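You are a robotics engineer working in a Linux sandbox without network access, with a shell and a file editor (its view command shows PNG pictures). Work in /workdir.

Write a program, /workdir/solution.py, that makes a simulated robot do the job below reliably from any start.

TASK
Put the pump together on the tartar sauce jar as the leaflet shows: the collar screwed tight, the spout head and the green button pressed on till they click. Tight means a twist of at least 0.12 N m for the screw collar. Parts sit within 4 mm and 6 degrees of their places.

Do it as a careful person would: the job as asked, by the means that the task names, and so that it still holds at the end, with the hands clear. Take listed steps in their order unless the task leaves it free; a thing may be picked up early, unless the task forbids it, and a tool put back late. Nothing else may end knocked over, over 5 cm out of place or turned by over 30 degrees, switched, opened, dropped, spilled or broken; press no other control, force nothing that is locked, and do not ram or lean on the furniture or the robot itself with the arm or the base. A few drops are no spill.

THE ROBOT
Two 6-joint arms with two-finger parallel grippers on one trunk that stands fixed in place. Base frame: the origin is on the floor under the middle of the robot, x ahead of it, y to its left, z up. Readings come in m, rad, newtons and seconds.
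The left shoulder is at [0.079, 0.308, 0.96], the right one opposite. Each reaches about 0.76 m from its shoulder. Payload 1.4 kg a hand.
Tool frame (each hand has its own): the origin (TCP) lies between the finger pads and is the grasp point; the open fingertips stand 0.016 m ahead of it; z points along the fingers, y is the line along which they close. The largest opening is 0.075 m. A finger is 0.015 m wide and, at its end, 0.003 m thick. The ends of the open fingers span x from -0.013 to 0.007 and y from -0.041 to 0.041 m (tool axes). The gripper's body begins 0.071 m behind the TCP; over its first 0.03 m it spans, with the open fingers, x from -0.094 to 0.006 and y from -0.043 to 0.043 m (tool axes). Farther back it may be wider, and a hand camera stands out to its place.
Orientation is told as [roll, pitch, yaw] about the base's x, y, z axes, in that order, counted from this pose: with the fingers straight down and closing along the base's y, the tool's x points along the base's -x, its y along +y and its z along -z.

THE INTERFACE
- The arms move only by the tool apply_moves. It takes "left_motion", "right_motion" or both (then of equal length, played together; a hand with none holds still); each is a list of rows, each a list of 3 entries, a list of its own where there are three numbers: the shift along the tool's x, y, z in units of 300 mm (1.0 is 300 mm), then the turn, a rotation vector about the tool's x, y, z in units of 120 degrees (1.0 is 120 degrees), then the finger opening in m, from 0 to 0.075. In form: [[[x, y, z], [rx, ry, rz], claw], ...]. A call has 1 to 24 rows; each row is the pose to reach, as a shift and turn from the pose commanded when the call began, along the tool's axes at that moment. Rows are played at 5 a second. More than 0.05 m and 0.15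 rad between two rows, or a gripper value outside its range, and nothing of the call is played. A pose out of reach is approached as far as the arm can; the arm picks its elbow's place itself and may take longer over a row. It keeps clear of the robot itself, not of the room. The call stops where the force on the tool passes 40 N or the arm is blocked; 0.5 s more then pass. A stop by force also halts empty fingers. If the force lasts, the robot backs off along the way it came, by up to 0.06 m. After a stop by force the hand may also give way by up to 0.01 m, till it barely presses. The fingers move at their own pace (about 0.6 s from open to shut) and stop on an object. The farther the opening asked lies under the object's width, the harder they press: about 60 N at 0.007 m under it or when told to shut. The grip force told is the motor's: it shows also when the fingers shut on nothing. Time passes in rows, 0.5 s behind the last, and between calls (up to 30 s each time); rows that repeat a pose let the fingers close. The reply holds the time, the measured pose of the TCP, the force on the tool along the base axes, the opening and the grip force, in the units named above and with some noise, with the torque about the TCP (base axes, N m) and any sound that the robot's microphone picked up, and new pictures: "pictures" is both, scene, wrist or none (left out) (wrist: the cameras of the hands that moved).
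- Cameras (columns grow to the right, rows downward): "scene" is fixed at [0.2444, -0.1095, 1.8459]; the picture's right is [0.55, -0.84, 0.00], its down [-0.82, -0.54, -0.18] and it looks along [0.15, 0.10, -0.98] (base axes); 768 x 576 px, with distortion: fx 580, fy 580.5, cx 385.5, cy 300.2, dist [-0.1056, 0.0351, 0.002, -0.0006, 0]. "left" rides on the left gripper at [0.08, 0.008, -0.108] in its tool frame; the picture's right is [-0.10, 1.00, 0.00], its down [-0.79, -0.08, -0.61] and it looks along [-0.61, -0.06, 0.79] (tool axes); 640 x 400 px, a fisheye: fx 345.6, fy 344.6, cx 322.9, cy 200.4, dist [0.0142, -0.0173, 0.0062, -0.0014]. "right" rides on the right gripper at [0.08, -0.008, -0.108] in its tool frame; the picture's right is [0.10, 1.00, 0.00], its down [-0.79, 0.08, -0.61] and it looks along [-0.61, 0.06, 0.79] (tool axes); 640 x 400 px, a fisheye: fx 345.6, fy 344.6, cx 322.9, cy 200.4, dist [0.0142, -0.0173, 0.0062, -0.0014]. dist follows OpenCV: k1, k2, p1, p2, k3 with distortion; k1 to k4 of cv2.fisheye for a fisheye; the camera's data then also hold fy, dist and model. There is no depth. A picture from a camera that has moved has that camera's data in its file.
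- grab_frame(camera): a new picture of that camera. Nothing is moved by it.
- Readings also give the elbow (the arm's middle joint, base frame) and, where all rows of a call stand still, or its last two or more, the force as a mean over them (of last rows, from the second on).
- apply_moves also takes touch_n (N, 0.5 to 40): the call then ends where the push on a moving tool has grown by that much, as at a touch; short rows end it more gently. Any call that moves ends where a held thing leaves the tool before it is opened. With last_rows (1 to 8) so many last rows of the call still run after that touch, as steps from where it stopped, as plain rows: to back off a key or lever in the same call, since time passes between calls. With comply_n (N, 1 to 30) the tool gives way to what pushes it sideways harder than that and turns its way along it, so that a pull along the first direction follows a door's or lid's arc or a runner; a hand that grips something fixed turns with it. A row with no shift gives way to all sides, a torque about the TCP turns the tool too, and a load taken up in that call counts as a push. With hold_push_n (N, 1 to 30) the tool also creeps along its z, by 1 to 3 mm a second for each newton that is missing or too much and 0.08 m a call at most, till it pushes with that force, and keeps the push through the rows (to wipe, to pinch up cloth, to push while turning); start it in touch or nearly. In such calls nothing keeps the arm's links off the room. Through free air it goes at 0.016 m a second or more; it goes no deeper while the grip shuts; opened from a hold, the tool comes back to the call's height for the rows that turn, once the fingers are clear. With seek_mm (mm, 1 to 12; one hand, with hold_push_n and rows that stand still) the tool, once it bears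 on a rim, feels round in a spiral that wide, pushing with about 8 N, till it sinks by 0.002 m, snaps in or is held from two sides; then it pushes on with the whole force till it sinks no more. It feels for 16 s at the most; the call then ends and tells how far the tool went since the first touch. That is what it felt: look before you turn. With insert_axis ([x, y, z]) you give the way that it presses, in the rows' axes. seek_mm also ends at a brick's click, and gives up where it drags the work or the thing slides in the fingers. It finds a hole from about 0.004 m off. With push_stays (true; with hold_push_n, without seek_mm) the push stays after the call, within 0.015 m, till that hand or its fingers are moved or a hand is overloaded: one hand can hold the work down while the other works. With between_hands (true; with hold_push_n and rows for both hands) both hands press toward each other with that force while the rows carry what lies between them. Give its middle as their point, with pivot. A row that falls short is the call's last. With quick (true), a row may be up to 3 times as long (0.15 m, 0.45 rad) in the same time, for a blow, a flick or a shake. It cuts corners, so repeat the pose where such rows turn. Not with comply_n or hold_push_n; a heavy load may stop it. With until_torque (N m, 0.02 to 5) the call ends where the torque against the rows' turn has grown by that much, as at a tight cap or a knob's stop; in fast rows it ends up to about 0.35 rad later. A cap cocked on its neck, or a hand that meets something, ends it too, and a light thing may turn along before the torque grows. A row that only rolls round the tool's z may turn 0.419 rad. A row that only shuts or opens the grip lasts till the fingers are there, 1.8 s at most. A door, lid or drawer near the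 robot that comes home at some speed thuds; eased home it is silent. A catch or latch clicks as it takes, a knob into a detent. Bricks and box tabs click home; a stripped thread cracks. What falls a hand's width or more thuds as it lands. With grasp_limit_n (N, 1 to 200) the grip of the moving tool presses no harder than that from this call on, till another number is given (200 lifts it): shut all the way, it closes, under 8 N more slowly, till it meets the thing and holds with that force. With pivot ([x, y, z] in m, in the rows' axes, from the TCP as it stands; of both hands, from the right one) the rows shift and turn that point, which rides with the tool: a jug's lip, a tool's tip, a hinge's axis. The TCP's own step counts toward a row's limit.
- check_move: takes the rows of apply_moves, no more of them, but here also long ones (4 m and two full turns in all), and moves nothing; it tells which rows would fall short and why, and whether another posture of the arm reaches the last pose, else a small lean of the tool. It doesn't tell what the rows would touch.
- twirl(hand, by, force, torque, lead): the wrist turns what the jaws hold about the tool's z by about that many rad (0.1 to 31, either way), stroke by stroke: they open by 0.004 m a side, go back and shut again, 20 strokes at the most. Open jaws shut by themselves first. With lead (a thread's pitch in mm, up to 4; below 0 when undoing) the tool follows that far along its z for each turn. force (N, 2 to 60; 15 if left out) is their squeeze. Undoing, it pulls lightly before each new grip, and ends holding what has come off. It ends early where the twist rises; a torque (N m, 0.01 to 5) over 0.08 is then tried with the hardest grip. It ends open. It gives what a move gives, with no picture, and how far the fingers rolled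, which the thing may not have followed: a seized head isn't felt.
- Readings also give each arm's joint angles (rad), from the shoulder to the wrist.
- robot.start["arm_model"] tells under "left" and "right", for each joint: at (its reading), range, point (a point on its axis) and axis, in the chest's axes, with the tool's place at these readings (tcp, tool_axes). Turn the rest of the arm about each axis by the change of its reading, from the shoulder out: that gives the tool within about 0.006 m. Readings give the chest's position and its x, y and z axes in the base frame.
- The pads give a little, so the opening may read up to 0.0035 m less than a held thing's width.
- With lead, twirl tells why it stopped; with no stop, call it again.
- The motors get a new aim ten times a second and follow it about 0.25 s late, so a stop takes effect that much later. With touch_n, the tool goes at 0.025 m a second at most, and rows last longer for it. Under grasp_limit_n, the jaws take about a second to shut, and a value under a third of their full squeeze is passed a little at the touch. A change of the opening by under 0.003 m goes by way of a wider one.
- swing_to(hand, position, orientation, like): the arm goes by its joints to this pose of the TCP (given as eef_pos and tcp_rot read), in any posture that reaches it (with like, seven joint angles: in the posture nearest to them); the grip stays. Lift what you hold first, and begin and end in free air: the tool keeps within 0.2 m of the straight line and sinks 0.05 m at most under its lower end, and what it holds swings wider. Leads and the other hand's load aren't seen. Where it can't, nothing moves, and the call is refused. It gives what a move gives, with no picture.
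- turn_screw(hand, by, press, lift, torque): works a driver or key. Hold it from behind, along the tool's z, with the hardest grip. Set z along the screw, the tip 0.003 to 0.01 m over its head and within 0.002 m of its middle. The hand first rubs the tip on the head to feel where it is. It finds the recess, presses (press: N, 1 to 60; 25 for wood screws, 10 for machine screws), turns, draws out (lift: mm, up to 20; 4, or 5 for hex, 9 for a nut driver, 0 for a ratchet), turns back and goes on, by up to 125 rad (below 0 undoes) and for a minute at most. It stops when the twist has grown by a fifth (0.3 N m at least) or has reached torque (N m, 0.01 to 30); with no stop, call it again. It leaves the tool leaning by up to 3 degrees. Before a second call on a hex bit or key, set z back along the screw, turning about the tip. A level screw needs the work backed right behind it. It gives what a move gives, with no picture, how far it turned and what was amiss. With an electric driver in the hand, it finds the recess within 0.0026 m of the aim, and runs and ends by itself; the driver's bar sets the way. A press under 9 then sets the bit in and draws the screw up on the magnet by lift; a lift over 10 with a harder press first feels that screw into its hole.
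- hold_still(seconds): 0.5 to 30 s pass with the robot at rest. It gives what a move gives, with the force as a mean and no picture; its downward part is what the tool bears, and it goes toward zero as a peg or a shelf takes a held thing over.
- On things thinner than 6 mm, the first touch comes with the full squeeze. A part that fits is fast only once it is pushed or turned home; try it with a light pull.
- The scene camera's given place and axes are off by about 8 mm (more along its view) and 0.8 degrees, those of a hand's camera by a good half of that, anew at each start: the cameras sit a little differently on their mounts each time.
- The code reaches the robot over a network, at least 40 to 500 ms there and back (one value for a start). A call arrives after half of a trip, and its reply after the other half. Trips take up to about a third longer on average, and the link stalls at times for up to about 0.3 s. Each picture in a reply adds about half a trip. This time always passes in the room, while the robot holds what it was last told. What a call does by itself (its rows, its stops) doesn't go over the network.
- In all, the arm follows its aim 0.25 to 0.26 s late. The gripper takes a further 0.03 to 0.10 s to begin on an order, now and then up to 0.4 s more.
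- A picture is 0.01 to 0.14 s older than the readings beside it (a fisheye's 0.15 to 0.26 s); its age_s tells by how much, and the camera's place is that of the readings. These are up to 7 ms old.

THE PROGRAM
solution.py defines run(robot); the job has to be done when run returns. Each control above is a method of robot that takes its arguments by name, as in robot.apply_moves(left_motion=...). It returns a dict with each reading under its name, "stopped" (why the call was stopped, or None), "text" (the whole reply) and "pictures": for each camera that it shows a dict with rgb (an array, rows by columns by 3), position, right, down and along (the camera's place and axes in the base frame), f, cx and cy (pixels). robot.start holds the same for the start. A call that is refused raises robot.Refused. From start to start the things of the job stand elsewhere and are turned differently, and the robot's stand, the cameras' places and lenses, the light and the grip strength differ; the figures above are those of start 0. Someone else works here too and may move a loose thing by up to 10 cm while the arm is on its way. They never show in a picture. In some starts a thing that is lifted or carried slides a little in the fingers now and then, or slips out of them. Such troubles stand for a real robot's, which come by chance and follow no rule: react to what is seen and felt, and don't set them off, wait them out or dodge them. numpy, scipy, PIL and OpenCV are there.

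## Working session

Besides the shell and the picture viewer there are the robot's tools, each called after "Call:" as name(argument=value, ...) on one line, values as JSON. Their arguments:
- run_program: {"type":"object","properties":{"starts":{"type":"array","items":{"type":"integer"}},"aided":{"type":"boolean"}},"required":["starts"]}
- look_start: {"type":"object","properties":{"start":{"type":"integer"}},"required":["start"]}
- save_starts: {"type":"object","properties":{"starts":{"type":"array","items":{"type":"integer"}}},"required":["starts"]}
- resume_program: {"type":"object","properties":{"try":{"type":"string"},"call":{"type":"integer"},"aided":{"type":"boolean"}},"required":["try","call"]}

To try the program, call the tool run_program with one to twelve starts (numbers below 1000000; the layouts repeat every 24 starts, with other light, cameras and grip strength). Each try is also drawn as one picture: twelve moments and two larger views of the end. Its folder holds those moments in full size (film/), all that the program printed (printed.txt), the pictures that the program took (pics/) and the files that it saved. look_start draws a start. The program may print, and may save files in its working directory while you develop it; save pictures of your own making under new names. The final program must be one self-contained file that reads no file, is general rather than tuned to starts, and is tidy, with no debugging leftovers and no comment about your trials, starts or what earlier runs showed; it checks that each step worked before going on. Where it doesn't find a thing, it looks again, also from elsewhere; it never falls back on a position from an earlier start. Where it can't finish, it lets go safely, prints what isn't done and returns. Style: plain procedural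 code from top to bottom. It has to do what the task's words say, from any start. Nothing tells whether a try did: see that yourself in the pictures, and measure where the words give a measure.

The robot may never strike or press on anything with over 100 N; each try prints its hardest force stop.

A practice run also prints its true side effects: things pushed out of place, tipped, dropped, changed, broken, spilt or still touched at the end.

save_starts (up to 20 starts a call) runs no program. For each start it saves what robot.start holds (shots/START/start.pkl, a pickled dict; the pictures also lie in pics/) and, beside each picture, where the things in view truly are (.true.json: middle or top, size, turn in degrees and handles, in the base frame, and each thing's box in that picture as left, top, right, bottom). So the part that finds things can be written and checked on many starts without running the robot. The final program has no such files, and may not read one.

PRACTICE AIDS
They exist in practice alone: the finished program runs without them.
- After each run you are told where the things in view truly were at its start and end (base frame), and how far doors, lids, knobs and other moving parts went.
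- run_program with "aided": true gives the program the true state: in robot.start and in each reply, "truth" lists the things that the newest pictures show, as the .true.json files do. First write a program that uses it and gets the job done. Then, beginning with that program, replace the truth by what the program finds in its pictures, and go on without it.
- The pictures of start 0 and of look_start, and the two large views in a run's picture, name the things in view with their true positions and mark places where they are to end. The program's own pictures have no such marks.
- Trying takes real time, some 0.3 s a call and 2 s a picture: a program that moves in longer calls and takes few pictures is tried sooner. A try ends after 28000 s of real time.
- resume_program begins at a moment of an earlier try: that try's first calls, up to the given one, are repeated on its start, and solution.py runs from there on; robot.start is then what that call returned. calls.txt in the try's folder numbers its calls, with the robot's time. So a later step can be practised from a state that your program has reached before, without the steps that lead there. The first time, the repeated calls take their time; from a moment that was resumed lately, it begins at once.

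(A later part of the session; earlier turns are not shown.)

```bash
cd /workdir; ls; ls src dev runs; wc -l src/*; cat dev/build.sh; cat dev/t_job.py; cat dev/dbg.py
```

```text
__pycache__
dev
pics
runs
shots
solution.py
src
start0
dev:
b1.py
b2.py
b3.py
build.sh
cam.py
col.py
core.py
data.py
dbg.py
dims.py
explore1.py
explore2.py
explore3.py
f1.py
f2.py
fine.py
fingers.py
fingers2.py
fitcal.py
found
k1.py
kin.py
lay.py
ld.py
leaf.py
mkworld.py
mock.py
nud.py
ov.py
sfm.py
sheet.py
shots.py
t1.py
t2.py
t3.py
t_e1.py
t_e2.py
t_e3.py
t_j.py
t_job.py
t_m1.py
t_plan.py
t_survey.py

runs:
003_start1
004_start1
004_start3
004_start8
005_start1
005_start12
005_start25
006_start0
006_start1
006_start2
007_start1
008_start1
009_start1
010_start1
011_start1
012_start27
012_start28
012_start29
012_start30
012_start31
012_start32
012_start33
012_start34
012_start35
012_start36
012_start37
013_start14
013_start15
013_start16
013_start17
013_start18
013_start19
013_start20
013_start21
013_start22
013_start23
014_start22
015_start1
015_start2

src:
10_base.py
20_arm.py
25_shapes.py
30_cam.py
35_fit.py
40_move.py
45_find.py
50_plan.py
55_search.py
60_act.py
65_jar.py
70_mount.py
80_run.py
    98 src/10_base.py
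   237 src/20_arm.py
   127 src/25_shapes.py
   286 src/30_cam.py
   116 src/35_fit.py
   234 src/40_move.py
   243 src/45_find.py
   118 src/50_plan.py
    60 src/55_search.py
   126 src/60_act.py
   102 src/65_jar.py
   222 src/70_mount.py
    40 src/80_run.py
  2009 total
#!/bin/bash
# usage: build.sh [test file]   (dev build: core + debug helpers + optional test main)
cd /workdir; cat src/*.py dev/dbg.py > dev/core.py; cat dev/core.py "$@" > solution.py; python3 -m py_compile solution.py
ORDER = ["lid", "barrel", "ball", "spring", "plunger", "collar", "ring", "ring", "spout", "button"]
def job(world):
    persist(world, bring_jar); checkpoint(world, "jar")
    for kind in ORDER:
        persist(world, mount, kind); checkpoint(world, kind + "_done")
        if kind == "collar":
            persist(world, tighten); checkpoint(world, "tight")
            collar = named(world, "collar"); arm = [a for a in world["arms"].values() if not parked(a)][0]
            watch(world, other_arm(world, arm), collar["pose"][0]); collar["pose"] = raised(collar["pose"], -.005); check_seat(world, arm, collar)
    for arm in world["arms"].values(): park(world, arm)
def run(robot):
    watchdog(4500, 1200)
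    world = new_world(Counted(robot))
    try:
        look_over(world); checkpoint(world, "survey")
        job(world)
    except Setback as trouble:
        print("NOT DONE", trouble)
    finally:
        dump_shots(world)
import time as _time, pickle as _pickle, os as _os
np.set_printoptions(suppress=True, precision=2, linewidth=200)
_LOG = None
def note(*a):
    global _LOG
    if _os.environ.get("NOTE_STDOUT"):
        print(*[round(float(x), 4) if isinstance(x, (float, np.floating)) else x for x in a]); return
    if _LOG is None: _LOG = open("notes.txt", "a")
    print(*[round(float(x), 4) if isinstance(x, (float, np.floating)) else x for x in a], file=_LOG, flush=True)
def dump(name, thing):
    _pickle.dump(thing, open(name + ".pkl", "wb"))
def bare(world):
    return {k: v for k, v in world.items() if k not in ("robot", "reply")}
def resume(robot, path):
    got = _pickle.load(open("/workdir/runs/" + path + ".pkl", "rb"))
    world = got[0] if isinstance(got, tuple) else got
    world["robot"] = Counted(robot, world.get("n", 0))
    for a in world["arms"].values(): a.setdefault("fix", SAME)
    take_readings(world, robot.start)
    return world
import signal as _signal
def _late(*a): raise TimeoutError("watchdog")
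def watchdog(real=1200, cpu=300):
    _signal.signal(_signal.SIGALRM, _late); _signal.alarm(real)
    _signal.signal(_signal.SIGPROF, _late); _signal.setitimer(_signal.ITIMER_PROF, cpu)
if "/runs/" in _os.getcwd(): watchdog()

class Counted:
    def __init__(s, robot, n=0): s._r, s.n, s.start, s.Refused = robot, n, robot.start, robot.Refused
    def __getattr__(s, k):
        f = getattr(s._r, k)
        def g(**a):
            s.n += 1
            return f(**a)
        return g
def checkpoint(world, tag):
    n = getattr(world["robot"], "n", 0)
    note("CHECKPOINT", tag, "call", n, "t", world["reply"]["t"], "cpu", _time.process_time())
    if "/runs/" in _os.getcwd(): dump(f"cp{n}_{tag}", dict({k: v for k, v in bare(world).items() if k not in ("shots", "log", "views")}, n=n))
def dump_shots(world):
    keep = ("rgb", "pose", "name", "f", "fy", "cx", "cy", "dist", "model", "arms", "q", "play", "gap", "truth", "fitted", "ties", "t", "given", "aim")
    dump("shots", dict(bare(world), views=None, shots=[{k: v[k] for k in keep if k in v} for v in world.get("shots", [])]))
KIND={'steel sauce jar':'jar','square jar lid':'lid','pump barrel':'barrel','valve ball':'ball','pump spring':'spring','pump plunger':'plunger','portion ring':'ring','screw collar':'collar','spout head':'spout','push button':'button','grey pump board':'pump board','grey spout board':'spout board'}
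def tell(world, *kinds):
    r = world["reply"]
    if r.get("truth"): note("   truth", [(KIND[t["name"]], t["centre"], t["foot_top_z"], t["tilt"], t["yaw"]) for t in r.get("truth", []) if t["name"] in KIND and (KIND[t["name"]] in kinds or not kinds and t["centre"][2] > .79)])

def heard(reply):
    text = reply.get("text", "")
    lines = [l for l in text.split("\n") if any(w in l.lower() for w in ("click", "sound", "thud", "crack", "heard", "microphone"))]
    if lines: note("HEARD", reply["t"], lines)
```

```bash
cd /workdir; cat src/10_base* src/20_arm* src/40_move*
```

```text
"""Puts the sauce pump together on the jar, as the leaflet shows.

The arms first calibrate themselves on the grain of the table and find the parts. The jar is
drawn to where both arms work well, and each part is then gripped, lined up under both hand
cameras, set in and checked. Lengths are in m, angles in rad, poses are (position, axes).
"""
import cv2
import numpy as np
from scipy.ndimage import map_coordinates
from scipy.spatial import ConvexHull, cKDTree
from scipy.spatial.transform import Rotation

TABLE = 0.74
UP = np.array([0.0, 0.0, 1.0])
FINGERS_DOWN = np.diag([-1.0, 1.0, -1.0])
WIDE = 0.075
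CUBE = np.array([[x, y, z] for x in (-1, 1) for y in (-1, 1) for z in (-1, 1)])


class Setback(Exception):
    """A step that didn't go as meant; it may be tried again after a new look."""


# ---------------------------------------------------------------- geometry

def turn(vector):
    """Rotation matrices of rotation vectors."""
    vector = np.asarray(vector, float)
    return Rotation.from_rotvec(vector.reshape(-1, 3)).as_matrix().reshape(vector.shape[:-1] + (3, 3))


def turn_vector(matrix):
    """Rotation vectors of rotation matrices."""
    return Rotation.from_matrix(matrix.reshape(-1, 3, 3)).as_rotvec().reshape(matrix.shape[:-1])


def apply(matrix, vector):
    return np.einsum("...ij,...j->...i", matrix, vector)


def back(matrix):
    return np.swapaxes(matrix, -1, -2)


def norm(vector):
    return np.linalg.norm(vector, axis=-1)


def unit(vector):
    return vector / (norm(vector)[..., None] + 1e-12)


def wrap(angle, period=2 * np.pi):
    return (angle + period / 2) % period - period / 2


def heading(yaw):
    return np.stack([np.cos(yaw), np.sin(yaw), 0 * yaw], -1)


def tool_axes(yaw, tilt):
    """Fingers down, then leaned forward by tilt toward the heading yaw."""
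    return turn(np.multiply.outer(yaw, UP)) @ turn(np.multiply.outer(tilt, [0, -1, 0])) @ FINGERS_DOWN


def pose_error(goal, pose):
    return np.concatenate([goal[0] - pose[0], turn_vector(goal[1] @ back(pose[1]))], -1)


def compose(outer, inner):
    return outer[0] + apply(outer[1], inner[0]), outer[1] @ inner[1]


def invert(pose):
    return -apply(back(pose[1]), pose[0]), back(pose[1])


def raised(pose, height):
    return pose[0] + np.multiply.outer(height, UP), pose[1]


def spot(pose, height):
    """The point at that height on a thing's own axis."""
    return pose[0] + pose[1][..., 2] * height


def yaw_of(axes):
    return np.arctan2(axes[..., 1, 0], axes[..., 0, 0])


def lean_of(axes):
    return np.arccos(np.clip(axes[..., 2, 2], -1, 1))


def nudge(pose, change):
    return pose[0] + change[..., :3], turn(change[..., 3:]) @ pose[1]


# ---------------------------------------------------------------- the arms

JOINTS = [0, 1, 3, 4, 5, 6]
# What parts the true tool from the one that is read: the tool's seat (shift, turn), the joints'
# zeros, their sag under the arm's weight, their play, and the shift of the arm's foot.
ERROR_GUESS = np.array([0] * 12 + [0, -.01, -.02, -.04, -.04, 0] + [.0035, .0006, 0, .0006, .002, .002] + [0] * 3)
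ERROR_SPREAD = np.array([.006] * 3 + [.04] * 3 + [.012, .02, .025, .03, .025, .01]
                        + [1e-5, .006, .015, .03, .03, 1e-5] + [.0005] * 6 + [.0015] * 3)
# How far each joint trails its command when it has turned down and up.
FRICTION_LAG = np.array([[-.006, -.018, -.015, -.016, -.011, -.011], [.006, .023, .012, .013, .011, .011]])
# The least step that friction lets each joint make, how far off it may come to rest, and its stiffness in N m a rad.
JOINT_JUMP = np.array([.002, .007, .015, .007, .003, .006])
JOINT_SCATTER = np.array([.003, .003, .005, .0035, .0015, .004])
JOINT_STIFFNESS = np.array([80, 80, 80, 13, 10, 10])
JOINT_CHOICES = (np.arange(64)[:, None] >> np.arange(6)) & 1
SAME = np.zeros(3), np.eye(3)


def new_arm(start, name):
    model, chest = start["arm_model"][name], np.array(start["chest position"])
    side = 1 if name == "left" else -1
    camera_axes = np.array([[-.0976 * side, .9952, 0], [-.787, -.0772 * side, -.6121], [-.6092, -.0597 * side, .7908]])
    arm = dict(name=name, side=side, zero=np.array(model["at"])[JOINTS], range=np.array(model["range"])[JOINTS],
               points=np.array(model["point"])[JOINTS] + chest, axes=unit(np.array(model["axis"])[JOINTS]),
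               tool=(np.array(model["tcp"]) + chest, turn(turn_vector(np.array(model["tool_axes"]).T))),
               camera=(np.array([.08, .0085 * side, -.1083]), turn(turn_vector(camera_axes.T))),
               errors=ERROR_GUESS.copy(), fix=SAME, lag=FRICTION_LAG.copy(), opening=WIDE, held=None)
    arm["q"] = arm["aim"] = arm["zero"].copy()
    arm["play"] = np.zeros(6)
    return arm


def chain(arm, q):
    """The tool's pose as it is read at joint angles q, its Jacobian, and a point on each joint's axis."""
    q = np.asarray(q, float)
    turns = turn(arm["axes"] * (q - arm["zero"])[..., None])
    pose = np.zeros(q.shape[:-1] + (3,)), np.broadcast_to(np.eye(3), q.shape[:-1] + (3, 3))
    axes, points = [], []
    for j, (axis, point) in enumerate(zip(arm["axes"], arm["points"])):
        axes.append(pose[1] @ axis)
        points.append(pose[0] + pose[1] @ point)
        pose = compose(pose, (point - turns[..., j, :, :] @ point, turns[..., j, :, :]))
    pose, axes, points = compose(pose, arm["tool"]), np.stack(axes, -2), np.stack(points, -2)
    return pose, back(np.concatenate([np.cross(axes, pose[0][..., None, :] - points), axes], -1)), points


def weight_arms(arm, q):
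    """Each joint's lever on the weight of the hand."""
    pose, jacobian, _ = chain(arm, q)
    lever = pose[1] @ [-.044, 0, -.12]
    return jacobian[..., 2, :] + jacobian[..., 3, :] * lever[..., 1:2] - jacobian[..., 4, :] * lever[..., 0:1]


def bend(arm, q, play=0.0):
    """How far the joints truly are from their readings."""
    errors = arm["errors"]
    return errors[6:12] + errors[12:18] * weight_arms(arm, q) - errors[18:24] * play


def tool_seat(arm):
    """The true tool in the axes of the one that is read, with the fix that the last look found for this posture."""
    return compose((arm["errors"][:3], turn(arm["errors"][3:6])), arm["fix"])


def true_pose(arm, q, play=0.0):
    position, axes = compose(chain(arm, q + bend(arm, q, play))[0], tool_seat(arm))
    return position + arm["errors"][24:], axes


def tool_pose(arm):
    return true_pose(arm, arm["q"], arm["play"])


def angles_for(arm, goal, q, margin=0.0):
    """Joint angles near q at which the tool is read to be at goal, and whether it gets there."""
    shape, weights = q.shape, np.array([1, 1, 1, .2, .2, .2])
    position, axes, q = goal[0].reshape(-1, 3), np.broadcast_to(goal[1], shape[:-1] + (3, 3)).reshape(-1, 3, 3), q.reshape(-1, 6).copy()
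    busy, miss = np.arange(len(q)), np.full(len(q), np.inf)
    for _ in range(25):
        pose, jacobian, _ = chain(arm, q[busy])
        error, jacobian = pose_error((position[busy], axes[busy]), pose) * weights, jacobian * weights[:, None]
        step = np.linalg.solve(back(jacobian) @ jacobian + 5e-5 * np.eye(6), apply(back(jacobian), error)[..., None])[..., 0]
        step *= .35 / np.maximum(np.abs(step).max(-1, keepdims=True), .35)
        q[busy] = np.clip(q[busy] + step, arm["range"][:, 0] + margin, arm["range"][:, 1] - margin)
        gaining = norm(error) < .97 * miss[busy]
        miss[busy] = norm(error)
        busy = busy[gaining & (miss[busy] > 2e-5)]
        if not len(busy):
            break
    return q.reshape(shape), (miss < 5e-4).reshape(shape[:-1])


def solve(arm, goal, q=None):
    """Joint angles that bring the tool truly to goal, near q if that is given, and whether they do."""
    if q is None:
        away = goal[0] - arm["points"][0]
        q = np.zeros(away.shape[:-1] + (6,)) + [0, .4, 1.7, .6, 1.57, 0]
        q[..., 0] = -arm["side"] * np.arctan2(away[..., 1], away[..., 0])
        q[..., 5] = np.clip(wrap(q[..., 0] + arm["side"] * np.arctan2(-goal[1][..., 0, 1], goal[1][..., 1, 1])), -1.9, 1.9)
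    read = compose((goal[0] - arm["errors"][24:], goal[1]), invert(tool_seat(arm)))
    bent, reached = angles_for(arm, read, np.broadcast_to(q, read[0].shape[:-1] + (6,)), .09)
    q = np.clip(bent - bend(arm, bent - arm["errors"][6:12]), arm["range"][:, 0] + .04, arm["range"][:, 1] - .04)
    return q, reached & (q[..., 2] > .3)


def take_readings(world, reply):
    world["reply"] = reply
    heard(reply)  #DBG
    for name, arm in world["arms"].items():
        axes = Rotation.from_euler("xyz", reply[name + "_tcp_rot"]).as_matrix() @ FINGERS_DOWN
        told = np.array(reply[name + "_joint angles"])[JOINTS]
        arm["q"] = angles_for(arm, (np.array(reply[name + "_eef_pos"]), axes), told)[0]
        arm["play"] = np.tanh((arm["aim"] - arm["q"]) / .005)
        arm["gap"] = reply[name + "_gripper_width"]
        arm["force"] = np.array(reply[name + "_force"])
        if arm["held"]:
            arm["held"]["pose"] = compose(tool_pose(arm), arm["held"]["grasp"])
        world.setdefault("log", []).append((name, reply["t"], arm["q"], arm["aim"], arm["force"], np.array(reply[name + "_ft_torque"]), arm["gap"]))  #DBG


def swing(world, arm, q):
    """Goes to q by an absolute command, after which the commanded pose is known again."""
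    position, axes = chain(arm, q)[0]
    reply = world["robot"].swing_to(hand=arm["name"], position=position.tolist(),
                                    orientation=Rotation.from_matrix(axes @ FINGERS_DOWN).as_euler("xyz").tolist(),
                                    like=np.insert(q, 2, 0).tolist())
    arm["aim"] = q
    take_readings(world, reply)


def short_rows(arm, aims):
    """The commanded joint angles, with rows put in where a step would be too long for one."""
    rows, last = [], arm["aim"]
    for aim in aims:
        error = pose_error(chain(arm, aim)[0], chain(arm, last)[0])
        rows += list(np.linspace(last, aim, int(max(norm(error[:3]) / .046, norm(error[3:]) / .14)) + 2)[1:])
        last = aim
    return np.array(rows)


def command(world, aims, **options):
    """Plays rows of commanded joint angles, given by the arm's name. Returns the last reply."""
    aims = {name: short_rows(world["arms"][name], rows) for name, rows in aims.items()}
    count = max(len(rows) for rows in aims.values())
    for first in range(0, count, 24):
        request = {key: value for key, value in options.items() if key != "pictures" or first + 24 >= count}
        for name, rows in aims.items():
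            arm = world["arms"][name]
            rows = rows[np.minimum(np.arange(first, min(first + 24, count)), len(rows) - 1)]
            shift, axes = compose(invert(chain(arm, arm["aim"])[0]), chain(arm, rows)[0])
            request[name + "_motion"] = [[s, t, arm["opening"]] for s, t in zip((shift / .3).tolist(), (turn_vector(axes) / np.radians(120)).tolist())]
            arm["aim"] = rows[-1]
        reply = world["robot"].apply_moves(**request)
        take_readings(world, reply)
        if reply["stopped"]:
            note("STOPPED", reply["stopped"])  #DBG
            for name in aims:
                world["arms"][name]["aim"] = world["arms"][name]["q"]
            break
    return reply


def lead(arm, path):
    """Commands that lead each joint along the path by as much as it trails."""
    aims, last, ahead = [], arm["q"], arm["aim"] - arm["q"]
    for q in path:
        moves = np.abs(q - last) > .0015
        ahead = np.where(moves, np.where(q > last, arm["lag"][1], arm["lag"][0]), ahead)
        last = np.where(moves, q, last)
        aims.append(last + ahead)
    return aims


def follow(world, paths, free=True, **options):
    """Takes the named arms along paths of joint angles; in free air it learns how far they trail."""
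    before = {name: world["arms"][name]["aim"] for name in paths}
    reply = command(world, {name: lead(world["arms"][name], path) for name, path in paths.items()}, **options)
    for name in paths if free and not reply["stopped"] else []:
        arm = world["arms"][name]
        trail = arm["aim"] - arm["q"]
        for lag, usual in zip(arm["lag"], FRICTION_LAG):
            seen = (np.abs(arm["aim"] - before[name]) > .001) & (trail * usual > 0)
            lag += seen * .5 * (np.clip(trail / usual, .3, 2.2) * usual - lag)
    return reply


def joint_line(arm, start, end, pace=1.0):
    """Rows from start to end, straight in the joints, that begin and end gently."""
    poses = chain(arm, np.linspace(start, end, 9))[0]
    steps = pose_error((poses[0][1:], poses[1][1:]), (poses[0][:-1], poses[1][:-1]))
    count = int(8 * max(norm(steps[:, :3]).max() / .036, norm(steps[:, 3:]).max() / .11) / pace) + 1
    speed = np.minimum(np.minimum(np.arange(count + 1) + .5, np.arange(count + 1)[::-1] + .5), 1)
    return list(start + (np.cumsum(speed) / speed.sum())[:, None] * (end - start))


def tool_line(arm, goal, step=.012):
    """Rows that take the tool straight from where it is to goal."""
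    start = tool_pose(arm)
    error = pose_error(goal, start)
    count = int(max(norm(error[:3]), norm(error[3:]) / 4) / step) + 1
    return list(solve(arm, nudge(start, np.linspace(0, 1, count + 1)[1:, None] * error), arm["q"])[0])


def point_jacobian(arm, point):
    """How a point that rides with the tool, given in the base frame, follows the joints."""
    jacobian = chain(arm, arm["q"])[1]
    jacobian[:3] += np.cross(jacobian[3:].T, point - tool_pose(arm)[0]).T
    return jacobian


def misfit(error, within):
    """An error of pose as a share of its limits: sideways, in height, in lean and in yaw."""
    return max(np.array([norm(error[:2]), abs(error[2]), norm(error[3:5]), abs(error[5])]) / within)


def settle(world, arm, goal, point, within, tries=8):
    """Nudges the joints till a point that rides with the tool is where it is at goal, within the limits of misfit.

    A joint can't make less than its jump, so each nudge uses only the joints that promise the best result.
    """
    weights, marker = 1 / np.repeat(within, (2, 1, 2, 1)), (point, np.eye(3))
    for count in range(tries):
        now = compose(tool_pose(arm), marker)
        error, jacobian = pose_error(compose(goal, marker), now), point_jacobian(arm, now[0]) * weights[:, None]
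        choices = jacobian * JOINT_CHOICES[:, None]
        steps = np.linalg.solve(back(choices) @ choices + 100 * np.eye(6), (error * weights @ choices)[..., None])[..., 0]
        steps = np.sign(steps) * np.clip(np.abs(steps), JOINT_JUMP, .1) * JOINT_CHOICES
        costs = norm(error * weights - steps @ jacobian.T) ** 2 + JOINT_CHOICES @ (JOINT_SCATTER * norm(jacobian.T)) ** 2 + 100 * norm(steps) ** 2
        if misfit(error, within) < 1 or costs.argmin() == 0:
            break
        before = arm["q"]  #DBG
        if follow(world, {arm["name"]: [arm["q"] + steps[costs.argmin()]] * 2})["stopped"]:
            raise Setback(f"the {arm['name']} hand met something")
        note("    nudge", error * 1e3, "ask", steps[costs.argmin()] * 1e3, "got", (arm["q"] - before) * 1e3)  #DBG
    note("  settled", count, pose_error(compose(goal, marker), compose(tool_pose(arm), marker)) * 1e3)  #DBG


# ---------------------------------------------------------------- moving among things

def skin(part, spacing, radius):
    """Balls (x, y, z, radius) that cover one of the hand's blocks."""
    corners = part["corners"].reshape(2, 2, 2, 3)
    counts = [int(norm(np.diff(corners, axis=k)).max() / spacing) + 2 for k in range(3)]
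    grid = np.einsum("ai,bj,ck,ijkd->abcd", *(np.linspace([1, 0], [0, 1], count) for count in counts), corners)
    outside = np.ones(counts, bool)
    outside[1:-1, 1:-1, 1:-1] = False
    return np.c_[grid[outside], np.full(outside.sum(), radius)]


FINGER_SKINS = [np.vstack([skin(parts[0], .01, 0), skin(parts[1], .016, .001), skin(parts[2], .02, .003)]) for parts in FINGER_BLOCKS]
HAND_SKIN = np.vstack([skin(HAND_BLOCKS[0], .02, .005), skin(HAND_BLOCKS[1], .03, .01), np.linspace([-.01, 0, -.135, .018], [.088, 0, -.116, .026], 6)])


def arm_balls(arm, q, gap, load=None):
    """Middles and radii of balls that cover the arm at joint angles q, with the thing that it carries."""
    balls = [HAND_SKIN] + [balls + [0, side * gap / 2, 0, 0] for side, balls in zip((-1, 1), FINGER_SKINS)]
    if load:
        balls.append(np.pad(edges(dict(load, pose=load["grasp"]), np.array([1.0, 0, 0]))[0], ((0, 0), (0, 1))))
    balls, (position, axes), joints = np.vstack(balls), true_pose(arm, q), chain(arm, q)[2]
    links = np.concatenate([np.linspace(joints[..., j, :], joints[..., j + 1, :], count, axis=-2) for j, count in ((1, 5), (2, 6), (3, 3))], -2)
    return np.concatenate([position[..., None, :] + balls[:, :3] @ back(axes), links], -2), np.r_[balls[:, 3], np.full(links.shape[-2], .055)]


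def distance(things, points, sideways=0.0, within=.06):
    """How far points are from the things, as far as that is within the limit; sideways widens the things."""
    flat = points.reshape(-1, 3).astype(np.float32)
    far = np.full(len(flat), within, np.float32)
    for thing in things:
        parts, (position, axes) = SHAPES[thing["kind"]], thing["pose"]
        size = max(norm(part["middle"] - parts[0]["middle"]) + part["size"] for part in parts) + within
        offsets = flat - (position + axes @ parts[0]["middle"]).astype(np.float32)
        near = np.flatnonzero(np.einsum("ij,ij->i", offsets, offsets) < size ** 2)
        for part in parts if len(near) else []:
            origin, turned = compose(thing["pose"], part["pose"])
            local = (flat[near] - origin) @ turned
            out = np.hypot(*np.maximum(np.abs(local[:, :2]) - part["half"][:2], 0).T) - part["radius"] - sideways
            over = np.maximum(part["low"] - local[:, 2], local[:, 2] - part["high"])
            far[near] = np.minimum(far[near], np.where((out > 0) & (over > 0), np.hypot(out, over), np.maximum(out, over)))
    return far.reshape(points.shape[:-1])


def room(things, balls, others=None, table=TABLE):
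    """How much room balls have to the table, to the things and to other balls."""
    points, radii = balls
    far = np.minimum(points[..., 2] - table, distance(things, points, .002, .09))
    if others:
        apart, nearest = cKDTree(others[0].reshape(-1, 3)).query(points[..., ::-3, :], distance_upper_bound=.2)
        far[..., ::-3] = np.minimum(far[..., ::-3], apart - others[1][nearest % len(others[1])] - .015)
    return (far - radii).min(-1)


def other_arm(world, arm):
    return world["arms"]["right" if arm["side"] > 0 else "left"]


def present_balls(arm):
    return arm_balls(arm, arm["q"], arm["gap"], arm["held"])


def lying(world, *but):
    """The known things that no hand holds."""
    held = [arm["held"] for arm in world["arms"].values()]
    return [thing for thing in world["things"] if not any(thing is other for other in held + list(but))]


def named(world, kind):
    return next(thing for thing in world["things"] if thing["kind"] == kind)


def forget(world, *things):
    world["things"] = [thing for thing in world["things"] if not any(thing is other for other in things)]


def lose(thing, words):
    thing["lost"] = True
    raise Setback(words)


def check_hold(arm):
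    """Raises a setback if what the hand carried has left its fingers."""
    if arm["held"] and arm["gap"] < arm["held"]["least gap"]:
        thing, arm["held"] = arm["held"], None
        lose(thing, f"the {thing['kind']} slipped out of the fingers")


def go_along(world, arm, path, free=True, **options):
    reply = follow(world, {arm["name"]: path + path[-1:]}, free, **options)
    check_hold(arm)
    if reply["stopped"] and free:
        raise Setback(f"the {arm['name']} arm was stopped: {reply['stopped']}")
    return reply


def go_straight(world, arm, goal, step=.012, free=True, **options):
    return go_along(world, arm, tool_line(arm, goal, step), free, **options)


def dip(world, arm, drop):
    """Lowers the hand by the shoulder alone, so that friction keeps the other joints where they are."""
    step = np.eye(6)[1] * -drop / chain(arm, arm["q"])[1][2, 1]
    return go_along(world, arm, list(np.linspace(arm["q"], arm["q"] + step, int(abs(drop) / .004) + 2)[1:]), free=False)


def find_way(world, arm, goal):
    """The shortest of some ways to the joint angles that keeps clear of everything, and the room that it has to spare."""
    things, others, gap = lying(world), present_balls(other_arm(world, arm)), max(arm["gap"], arm["opening"])
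    ends, picker = np.array([arm["q"], goal]), np.random.default_rng(1)
    end_room, end_places = room(things, arm_balls(arm, ends, gap, arm["held"]), others), true_pose(arm, ends)[0]
    vias = []
    for q, outward in zip(ends, heading(-arm["side"] * ends[:, 0])):
        shifts = np.array([rise * UP - draw * outward for rise, draw in ((.05, 0), (.1, .03), (.16, .07), (.02, .08), (.08, .16), (.22, .15))])
        position, axes = true_pose(arm, q)
        high = np.array([q[0], -.1, 1.5, .9, 1.57, q[5]])
        vias.append([q, *solve(arm, (position + shifts, axes), q)[0], (q + high) / 2, high])
    ways = [np.array([ends[0], first, second, ends[1]]) for first in vias[0] for second in vias[1]]
    ways.sort(key=lambda way: np.abs(np.diff(way, axis=0) * [1.5, 1.5, 1.2, .7, .6, .4]).max(1).sum() + .1 * np.diff(way, axis=0).any(1).sum())
    best = -np.inf, None
    for count in range(len(ways) + 60):
        way = ways[count] if count < len(ways) else best[1] + picker.normal(size=(4, 6)) * [[0], [.15], [.15], [0]]
        way[1:3] = np.clip(way[1:3], np.minimum(arm["range"][:, 0] + .05, ends.min(0)), np.maximum(arm["range"][:, 1] - .05, ends.max(0)))
        path = [q for first, second in zip(way, way[1:]) if (first != second).any() for q in joint_line(arm, first, second)] or [goal]
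        steps = np.vstack([path, (np.array(path[1:] + path[-1:]) + path) / 2])
        away = norm(true_pose(arm, steps)[0][:, None] - end_places)
        need = np.minimum((end_room - .002 + .2 * away).min(1), .025)
        spare = (room(things, arm_balls(arm, steps, gap, arm["held"]), others) - need).min()
        best = max(best, (spare, way, path), key=lambda found: found[0])
        if spare >= 0:
            break
    note("travel", arm["name"], count, "spare", best[0], "ends", end_room * 1e3, "rows", len(best[2]))  #DBG
    return best[2], best[0]


def travel(world, arm, goal, then=None):
    """Takes the arm to the joint angles. Where it is to go on to those of then, the other arm makes way if need be."""
    other = other_arm(world, arm)
    if then is not None and (room([], arm_balls(arm, np.array([goal, then]), WIDE, arm["held"]), present_balls(other), -np.inf) < .025).any():
        park(world, other)
    path, spare = find_way(world, arm, goal)
    if spare < 0 and then is not None and not parked(other):
        park(world, other)
        path, spare = find_way(world, arm, goal)
    if spare < -.012:
        raise Setback(f"no free way for the {arm['name']} arm")
    arm["fix"] = SAME
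    go_along(world, arm, path)


def rest_angles(arm):
    return solve(arm, (np.array([.2, .5 * arm["side"], 1.0]), tool_axes(.3 * arm["side"], .1)))[0]


def parked(arm):
    return np.abs(arm["q"] - rest_angles(arm)).max() < .1


def park(world, arm):
    if not parked(arm):
        travel(world, arm, rest_angles(arm))


def strain(q):
    """How awkward postures are: near full stretch or near the ends of the wrist's travel."""
    near_ends = [(.95 - q[..., 2]) / .4, (q[..., 2] - 2.5) / .3, (np.abs(q[..., 3]) - 1.3) / .2, (np.abs(q[..., 5]) - 1.6) / .3,
                 (np.abs(q[..., 0]) - .8) / .3]
    return sum(np.maximum(excess, 0) ** 2 for excess in near_ends) + (q[..., 4] - 1.57) ** 2 + .5 * (np.abs(q[..., 5]) - .9) ** 2


def ease(arm, poses, rises, gap, things, others=None):
    """What it costs the arm to bring the tool down to each of the poses through the rises; infinite where it can't."""
    position, axes = poses[0].reshape(-1, 3), poses[1].reshape(-1, 3, 3)
    cost, left, q = np.zeros(len(position)), np.flatnonzero(axes[:, 2, 2] < .2), None
    for rise in rises:
        if len(left):
            q, reached = solve(arm, (position[left] + rise * UP, axes[left]), q)
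            left, q = left[reached], q[reached]
        if len(left):
            free = room(things, arm_balls(arm, q, gap), others)
            cost[left] = np.maximum(cost[left], strain(q) + (np.maximum(min(rise * .7, .015) - free, 0) / .006) ** 2)
            left, q = left[free > -.0005], q[free > -.0005]
    cost[np.setdiff1d(np.arange(len(cost)), left)] = np.inf
    return cost.reshape(poses[0].shape[:-1])


def look(world, *arms):
    """Placed views from the cameras of these arms, which stand still for it."""
    pictures = command(world, {arm["name"]: [arm["aim"]] for arm in arms}, pictures="wrist")["pictures"]
    for arm in arms:
        check_hold(arm)
    views = [new_view(world, arm["name"], pictures[arm["name"]]) for arm in arms]
    expected = [expected_pose(world, view) for view in views]  #DBG
    register(world, views, .015)
    for view, was in zip(views, expected):  #DBG
        view["truth"] = world["reply"].get("truth")  #DBG
        world.setdefault("shots", []).append(view)  #DBG
        note("  look", view["name"], len(world["shots"]) - 1, "ties", view["ties"], pose_error(view["pose"], was) * 1e3, "t", view["t"])  #DBG
    return views


def adopt(world, views):
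    """Takes the cameras' places in fitted views for where the hands truly are."""
    for view in views:
        arm = world["arms"][view["name"]]
        arm["fix"] = compose(arm["fix"], compose(invert(tool_pose(arm)), compose(view["pose"], invert(arm["camera"]))))


def watch(world, arm, target, facing=None, drop=.0, slopes=(.2, .35, .5, .7, .95), distances=(.21, .24, .28, .34)):
    """Brings the arm's camera to look at a point, toward the heading facing or else across the other camera's line of sight.

    It leaves the other hand room to go down by drop.
    """
    azimuth, slope, far = (a.ravel() for a in np.meshgrid(np.arange(-2.4, 2.41, .2), slopes, distances))
    lines, other = heading(azimuth) * np.cos(slope)[:, None] - UP * np.sin(slope)[:, None], other_arm(world, arm)
    axes = tool_axes(azimuth, 1.15 - slope)
    poses, cost = (target - lines * far[:, None] - axes @ arm["camera"][0], axes), 8 * far + np.abs(slope - slopes[0])
    points, radii = present_balls(other)
    cost -= .4 * (norm(poses[0] - tool_pose(arm)[0]) < .02)
    if facing is None:
        cost += 3 * (heading(azimuth) @ unit((target - compose(tool_pose(other), other["camera"])[0]) * [1, 1, 0])) ** 2
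    else:
        cost -= 4 * np.cos(azimuth - facing)
    cost += ease(arm, raised(poses, -.02), [.02], WIDE, lying(world), (np.stack([points, points - UP * drop / 2, points - UP * drop]), radii + .01))
    blockers = placed(thing_solids([thing for thing in lying(world) if distance([thing], target) > .02]))
    for k in np.argsort(cost)[:min(30, np.isfinite(cost).sum())]:
        if not hidden(target - lines[k] * far[k], target[None], blockers)[0]:
            note("watch", arm["name"], azimuth[k], slope[k], far[k], cost[k])  #DBG
            arm["opening"] = WIDE
            if norm(poses[0][k] - tool_pose(arm)[0]) > .02 or arm["gap"] < WIDE - .005:
                travel(world, arm, solve(arm, (poses[0][k], poses[1][k]))[0])
            return True
    return False
```

```bash
cd /workdir; cat src/50_plan* src/55_search* src/60_act*
```

```text
# ---------------------------------------------------------------- planning grips

PINCH = np.array([-.001, 0, .010])
YAWS, TILTS = np.meshgrid(np.arange(24) * np.pi / 12, np.radians([-60, -45, -30, -15, 0, 8, 16, 23, 30, 36, 42, 55, 70]), indexing="ij")
# For each part: how high up it the fingertips reach, its width there, and the turn after which it looks the same.
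GRIPS = {"lid": (.014, .042, np.pi / 2), "barrel": (.1245, .042, 0), "ball": (.001, .014, 0), "spring": (.050, .022, 0), "plunger": (.080, .0114, 0),
         "collar": (.008, .053, 0), "ring": (.0012, .026, 0), "spout": (.011, .0296, 2 * np.pi), "button": (.0015, .0374, 0)}
AWKWARD = 6.0
JAR_REACH = .45


def grips(kind):
    """The tool's poses in a part's own frame at which it may be gripped, by yaw and tilt."""
    axes = tool_axes(YAWS, TILTS)
    height = GRIPS[kind][0] + .006 * np.cos(TILTS) + .007 * np.abs(np.sin(TILTS))
    return UP * height[..., None] - axes @ PINCH, axes


def grip_costs(kind):
    """What speaks against each grip on the part itself; the spout's tube has to lie between the fingers."""
    crosswise = np.abs(np.sin(YAWS)) * (kind == "spout")
    return 2 * (TILTS - .15) ** 2 + np.where(crosswise < np.where(np.cos(YAWS) > 0, .55, .3), 2 * crosswise, np.inf)


def same_turns(kind):
    """The turns about its axis that leave a part looking the same, in steps of the grips' yaw."""
    return np.arange(0, 24, round(GRIPS[kind][2] * 12 / np.pi) or 1)


def lift_height(thing):
    """How far a hand is raised to be clear of the thing that it would grip."""
    return .055 if thing["kind"] in ("spring", "plunger", "lid", "collar", "spout") else .045


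def pick_costs(arm, thing, things):
    kind, poses = thing["kind"], compose(thing["pose"], grips(thing["kind"]))
    cost = grip_costs(kind) + 40 * poses[1][..., 2, 1] ** 2
    if norm(thing["pose"][0][:2] - arm["points"][0][:2]) > .76:
        return cost + np.inf
    usable = cost < AWKWARD
    cost[usable] += ease(arm, (poses[0][usable], poses[1][usable]), (0, .015, lift_height(thing)), min(GRIPS[kind][1] + .014, WIDE), things + [thing])
    return np.where(usable, cost, np.inf)


def place_costs(arm, kind, place, rise, things):
    """The cost of each grip for setting a part down at the place, turned as suits it best."""
    cost = ease(arm, compose(place, grips(kind)), (0, rise / 2, rise), GRIPS[kind][1] + .008, things)
    return np.min([np.roll(cost, -steps, 0) for steps in same_turns(kind)], 0)


def best_grip(world, kind, costs):
    """The least of the costs, which are given for each arm, with its arm and grip."""
    index, yaw, tilt = np.unravel_index(np.argmin(costs), np.shape(costs))
    note("grip", kind, np.min(costs, (1, 2)), np.degrees([YAWS[yaw, tilt], TILTS[yaw, tilt]]))  #DBG
    return np.min(costs), list(world["arms"].values())[index], tuple(part[yaw, tilt] for part in grips(kind))


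def best_turn(world, arm, place, rise):
    """The place, turned as suits the arm best for setting down what it holds; None if no turn will do."""
    thing = arm["held"]
    axes = place[1] @ turn(np.multiply.outer(same_turns(thing["kind"]) * np.pi / 12, UP))
    poses = compose((np.broadcast_to(place[0], axes.shape[:-1]), axes), invert(thing["grasp"]))
    for lift in (.002, .006, .012):
        cost = ease(arm, raised(poses, lift), (0, rise / 2 - lift, rise - lift), arm["gap"] + .008, lying(world))
        if np.isfinite(cost.min()):
            return place[0], axes[cost.argmin()]


def plan_place(world, arm, place, rise):
    place = best_turn(world, arm, place, rise)
    if place is None:
        raise Setback(f"the {arm['held']['kind']} can't be brought to its place as it is held")
    return place


def fits_in(thing, place, things):
    return distance(things, edges(dict(thing, pose=raised(place, .004)), UP * 9)[0]).min() > .002


def free_spots(thing, things, arms, count=8):
    """Places on the table or a board where a thing could stand with room for the fingers, the handiest for the arms first."""
    foot = norm(edges(dict(thing, pose=SAME), UP)[0][:, :2]).max()
    spots = GRID[::3, ::3].reshape(-1, 3)
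    floors = floor_height(things, spots[:, None] + heading(np.arange(12) * np.pi / 6) * (foot + .008))
    spots = spots * [1, 1, 0] + UP * floors[:, :1]
    near = np.min([distance([other], np.c_[spots[:, :2], np.full(len(spots), TABLE + height)], within=.2) - foot - margin for other in things
                   for height, margin in ((.0135, .02), (.06, .05)) if "board" not in other["kind"]], 0)
    for board in [other for other in things if "board" in other["kind"]]:
        for part in SHAPES[board["kind"]][1:]:
            near = np.minimum(near, norm((spots - compose(board["pose"], part["pose"])[0])[:, :2]) - part["radius"] - foot - .02)
    reach = np.max([np.abs(norm(spots[:, :2] - arm["points"][0][:2]) - .39) for arm in arms], 0)
    cost = norm(spots - thing["pose"][0]) + 4 * np.maximum(reach - .08, 0) - 3 * np.minimum(near, .025)
    cost[(near < 0) | (np.ptp(floors, axis=1) > 0) | (spots[:, 0] - foot < .285)] = np.inf
    chosen = []
    while len(chosen) < count and np.isfinite(cost.min()):
        chosen.append(spots[cost.argmin()])
        cost[norm(spots - chosen[-1]) < .07] = np.inf
    return chosen


def plan_shift(world, thing, picks, things, onward=(0, 0)):
    """The cost, arm, grip and place for standing a thing elsewhere, from where it is easy to take on at the onward costs."""
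    kind, arms, best = thing["kind"], list(world["arms"].values()), (np.inf, None, None, None)
    first = np.min(picks, (1, 2)).argmin()
    last = (np.min(onward, (1, 2)) + (np.arange(2) != first)).argmin() if np.ndim(onward) > 1 else first
    for count, position in enumerate(free_spots(thing, things, [arms[first], arms[last]])):
        there = [ease(arm, compose((position, np.eye(3)), grips(kind)), (0, .02, .045), min(GRIPS[kind][1] + .014, WIDE), things) for arm in arms]
        for steps in range(24):
            turned = np.roll(there, -steps, 1)
            cost = np.min(turned + picks) + min(np.min(own + grip_costs(kind) + later) for own, later in zip(turned, onward)) + .3 * count
            place = position, turn(UP * steps * np.pi / 12)
            if cost < best[0] and fits_in(thing, place, things):
                best = cost, turned + picks, place
        if best[0] < 3 + .5 * count:
            break
    return (best[0], *best_grip(world, kind, best[1])[1:], best[2]) if np.isfinite(best[0]) else best


# ---------------------------------------------------------------- looking again

SEARCH_SPOTS = [(.42, .25), (.42, -.25), (.45, 0), (.6, .15), (.6, -.15), (.42, .45), (.42, -.45)]


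def pump(world):
    """The jar and what sits on it."""
    return [thing for thing in world["things"] if thing["kind"] == "jar" or thing.get("seated")]


def carry(things, before, after):
    """Moves things along with one that went from before to after."""
    for thing in things:
        thing["pose"] = compose(compose(after, invert(before)), thing["pose"])


def views_of(world, target):
    """Views of a point from above: some from each empty hand that can get near, and the scene camera's."""
    views = []
    for arm in sorted(world["arms"].values(), key=parked):
        toward = np.arctan2(*(target - arm["points"][0])[1::-1])
        for aside in () if arm["held"] else (-.9, .9):
            before = arm["q"]
            if watch(world, arm, target, toward + aside, slopes=(.9, .7, 1.1), distances=(.26, .3, .36)) and (aside < 0 or norm(arm["q"] - before) > .1):
                views += look(world, arm)
        park(world, arm)
    views.append(new_view(world, "scene", world["robot"].grab_frame(camera="scene")["pictures"]["scene"]))
    register(world, views[-1:], .015)
    return views


def find_pump(world, views):
    """Finds the jar anew by the lid that sits on it. Tells whether it did."""
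    parts, jar, lid = pump(world), named(world, "jar"), named(world, "lid")
    forget(world, *parts)
    found = not find(world, ["lid"], views, lid["pose"][0][2] - TABLE)
    if found:
        position, axes = world["things"].pop()["pose"]
        turned = wrap(yaw_of(axes) - yaw_of(lid["pose"][1]), np.pi / 2)
        carry(parts, lid["pose"], (np.r_[position[:2], lid["pose"][0][2]], turn(turned * UP) @ lid["pose"][1]))
        jar.update(lost=False, print=[[], [], [], []])
    world["things"] += parts
    return found


def locate(world, kind):
    """A thing of the kind that isn't set in yet. If it is lost it is looked for, first where it was and then all over the table."""
    known = sorted([thing for thing in world["things"] if thing["kind"] == kind and not thing.get("seated")], key=lambda thing: not thing.get("lost"))
    if known and not known[0].get("lost"):
        return known[0]
    views, covered = [], kind == "jar" and len(pump(world)) > 1
    for x, y in [thing["pose"][0][:2] for thing in known[:1]] + SEARCH_SPOTS:
        views += views_of(world, np.array([x, y, TABLE + (.17 if kind == "jar" else .05)]))
        if not covered:
            forget(world, *known[:1])
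        if find_pump(world, views) if covered else not find(world, [kind], views):
            read_label(world, views)
            return named(world, "jar") if covered else world["things"][-1]
    raise Setback(f"the {kind} can't be found")

# ---------------------------------------------------------------- taking and setting down

def set_fingers(world, arm, opening, **options):
    arm["opening"] = opening
    return command(world, {arm["name"]: [arm["aim"]] * 2}, **options)


def view_slack(views):
    """How far off the views may be: little where the table's grain holds them."""
    return [freedom(*[.0006] * 3, *[.002] * 3) * (1 if view["ties"] >= 20 else 4) for view in views]


def grasp_freedom(arm):
    """How a held part may have shifted and turned between the pads."""
    thing, (position, axes) = arm["held"], tool_pose(arm)
    return freedom(.003, .001, .003, .015, .06, .06 if thing["kind"] in UNROUND else .015, axes=axes, about=position + axes @ PINCH - thing["pose"][0])


def sight(world, arm, thing, looseness):
    """Fits a thing to a new view from the hand, and the view to the things round it."""
    views, others = look(world, arm), lying(world, thing)
    near = [norm(middle_of(other) - thing["pose"][0]) < .35 and other["kind"] not in ("leaflet", "ball") and not other.get("lost") for other in others]
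    anchors = [dict(other) for other, close in zip(others, near) if close and views[0]["ties"] < 40]
    before = thing["pose"], views[0]["pose"]  #DBG
    fit([thing] + anchors, [looseness] + [np.zeros((6, 0))] * len(anchors), views, [other for other, close in zip(others, near) if not close or not anchors],
        .008, view_slack(views))
    adopt(world, views)
    note("sight", thing["kind"], arm["name"], "score", thing["score"], thing["seen"], "moved", pose_error(thing["pose"], before[0]) * 1e3, "view", pose_error(views[0]["pose"], before[1]) * 1e3, [(t["kind"], round(float(t["score"]), 2), int(t["seen"])) for t in anchors if t["seen"] > 5])  #DBG
    views[0]["fitted"] = [dict(t) for t in world["things"]]  #DBG
    tell(world, thing["kind"])  #DBG


def over(arm, goal, drop):
    """The tool's pose from which a dip by drop ends at goal."""
    way = chain(arm, arm["q"])[1][:, 1]
    return nudge(goal, way * drop / way[2])


def hover(world, arm, goal, rise):
    low = solve(arm, goal)[0]
    travel(world, arm, solve(arm, raised(goal, rise), low)[0], low)


def draw_up(world, arm, least):
    """Raises the hand by at least so much, and on till it and what it holds are clear."""
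    rises = np.arange(least, .18, .01)
    q, reached = solve(arm, raised(tool_pose(arm), rises), arm["q"])
    clear = room(lying(world), arm_balls(arm, q, arm["gap"], arm["held"])) > .003
    go_straight(world, arm, raised(tool_pose(arm), rises[(clear | ~reached).argmax()]), .006, free=False)


def reach_for(world, arm, thing, grip, opening):
    """Brings the open fingers round a thing, after a look whether it is still there."""
    kind, before = thing["kind"], thing["pose"]
    arm["opening"], shift, lean = opening, .004 if kind == "ball" else .0015, .03 if lean_of(before[1]) > .03 else .003
    hover(world, arm, compose(before, grip), lift_height(thing))
    sight(world, arm, thing, freedom(shift, shift, lean / 30, lean, lean, .02 * (kind in UNROUND), about=middle_of(thing) - before[0]))
    if thing["score"] < LEAST_SCORE or norm(thing["pose"][0] - before[0]) > 3 * shift + .001:
        lose(thing, f"the {kind} isn't where it was")
    goal = compose(thing["pose"], grip)
    go_straight(world, arm, over(arm, goal, .008), .008)
    if GRIPS.get(kind, [1])[0] < .002:
        settle(world, arm, over(arm, goal, .006), PINCH, (.002, .003, .04, .08), 4)
        dip(world, arm, tool_pose(arm)[0][2] - goal[0][2] + .003)
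    else:
        settle(world, arm, raised(goal, .001), PINCH, (.002, .002, .04, .05), 4)
    note("reached", kind, pose_error(tool_pose(arm), goal) * 1e3, "F", arm["force"])  #DBG


def take(world, arm, thing, grip):
    """Grips a part and lifts it clear."""
    kind, (height, width, _) = thing["kind"], GRIPS[thing["kind"]]
    roomy = room(lying(world, thing), arm_balls(arm, solve(arm, raised(compose(thing["pose"], grip), .003))[0], width + .026)) > 0
    opening = min(width + (.024 if roomy else .014), WIDE)
    reach_for(world, arm, thing, grip, opening)
    set_fingers(world, arm, 0, grasp_limit_n=30)
    note("gripped", kind, arm["gap"], pose_error(tool_pose(arm), compose(thing["pose"], grip)) * 1e3, "F", arm["force"])  #DBG
    if not .65 * width < arm["gap"] < width + .003:
        set_fingers(world, arm, opening)
        lose(thing, f"the fingers missed the {kind}")
    position, axes = compose(invert(tool_pose(arm)), thing["pose"])
    middle, axes = spot((position, axes), height + .007) * [1, 0, 1], turn(np.cross(axes[:, 2], unit(axes[:, 2] * [1, 0, 1]))) @ axes
    arm["held"] = thing
    thing.update({"grasp": (middle - axes[:, 2] * (height + .007), axes), "least gap": min(arm["gap"], .03 if kind == "barrel" else 1) - .004})
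    go_straight(world, arm, raised(tool_pose(arm), .015), .004, free=False)
    draw_up(world, arm, lift_height(thing) - .015)


def hold_pose(arm, place):
    """The tool's pose that brings what it holds to the place."""
    return compose(place, invert(arm["held"]["grasp"]))


def let_go(world, arm):
    """Opens the fingers a little and draws the hand up."""
    thing, arm["held"] = arm["held"], None
    set_fingers(world, arm, min(arm["gap"] + .016, WIDE))
    draw_up(world, arm, lift_height(thing))


def set_down(world, arm, place):
    """Stands what the hand holds at the place."""
    thing = arm["held"]
    place = plan_place(world, arm, place, .04)
    hover(world, arm, hold_pose(arm, place), .04)
    sight(world, arm, thing, grasp_freedom(arm) * (thing["kind"] != "ball"))
    thing["grasp"] = compose(invert(tool_pose(arm)), thing["pose"])
    goal = hold_pose(arm, place)
    go_straight(world, arm, over(arm, goal, .009), .008)
    settle(world, arm, over(arm, goal, .006), thing["grasp"][0], (.004, .003, .025, .1), 4)
    dip(world, arm, thing["pose"][0][2] - place[0][2] + .003)
    note("set down", thing["kind"], pose_error(thing["pose"], place) * 1e3, arm["force"])  #DBG
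    thing["pose"] = np.r_[thing["pose"][0][:2], place[0][2]], turn(yaw_of(thing["pose"][1]) * UP)
    let_go(world, arm)


def put_aside(world, arm):
    """Stands what the hand holds at the nearest free spot that it can reach."""
    thing = arm["held"]
    for position in free_spots(thing, lying(world), [arm], 20):
        for yaw in (0, 1.5, 3, 4.5) if thing["kind"] == "spout" else (0,):
            place = position, turn((yaw_of(thing["pose"][1]) + yaw) * UP)
            if fits_in(thing, place, lying(world)) and best_turn(world, arm, place, .04) is not None:
                return set_down(world, arm, place)
    raise Setback(f"no place to put the {thing['kind']} down")
```

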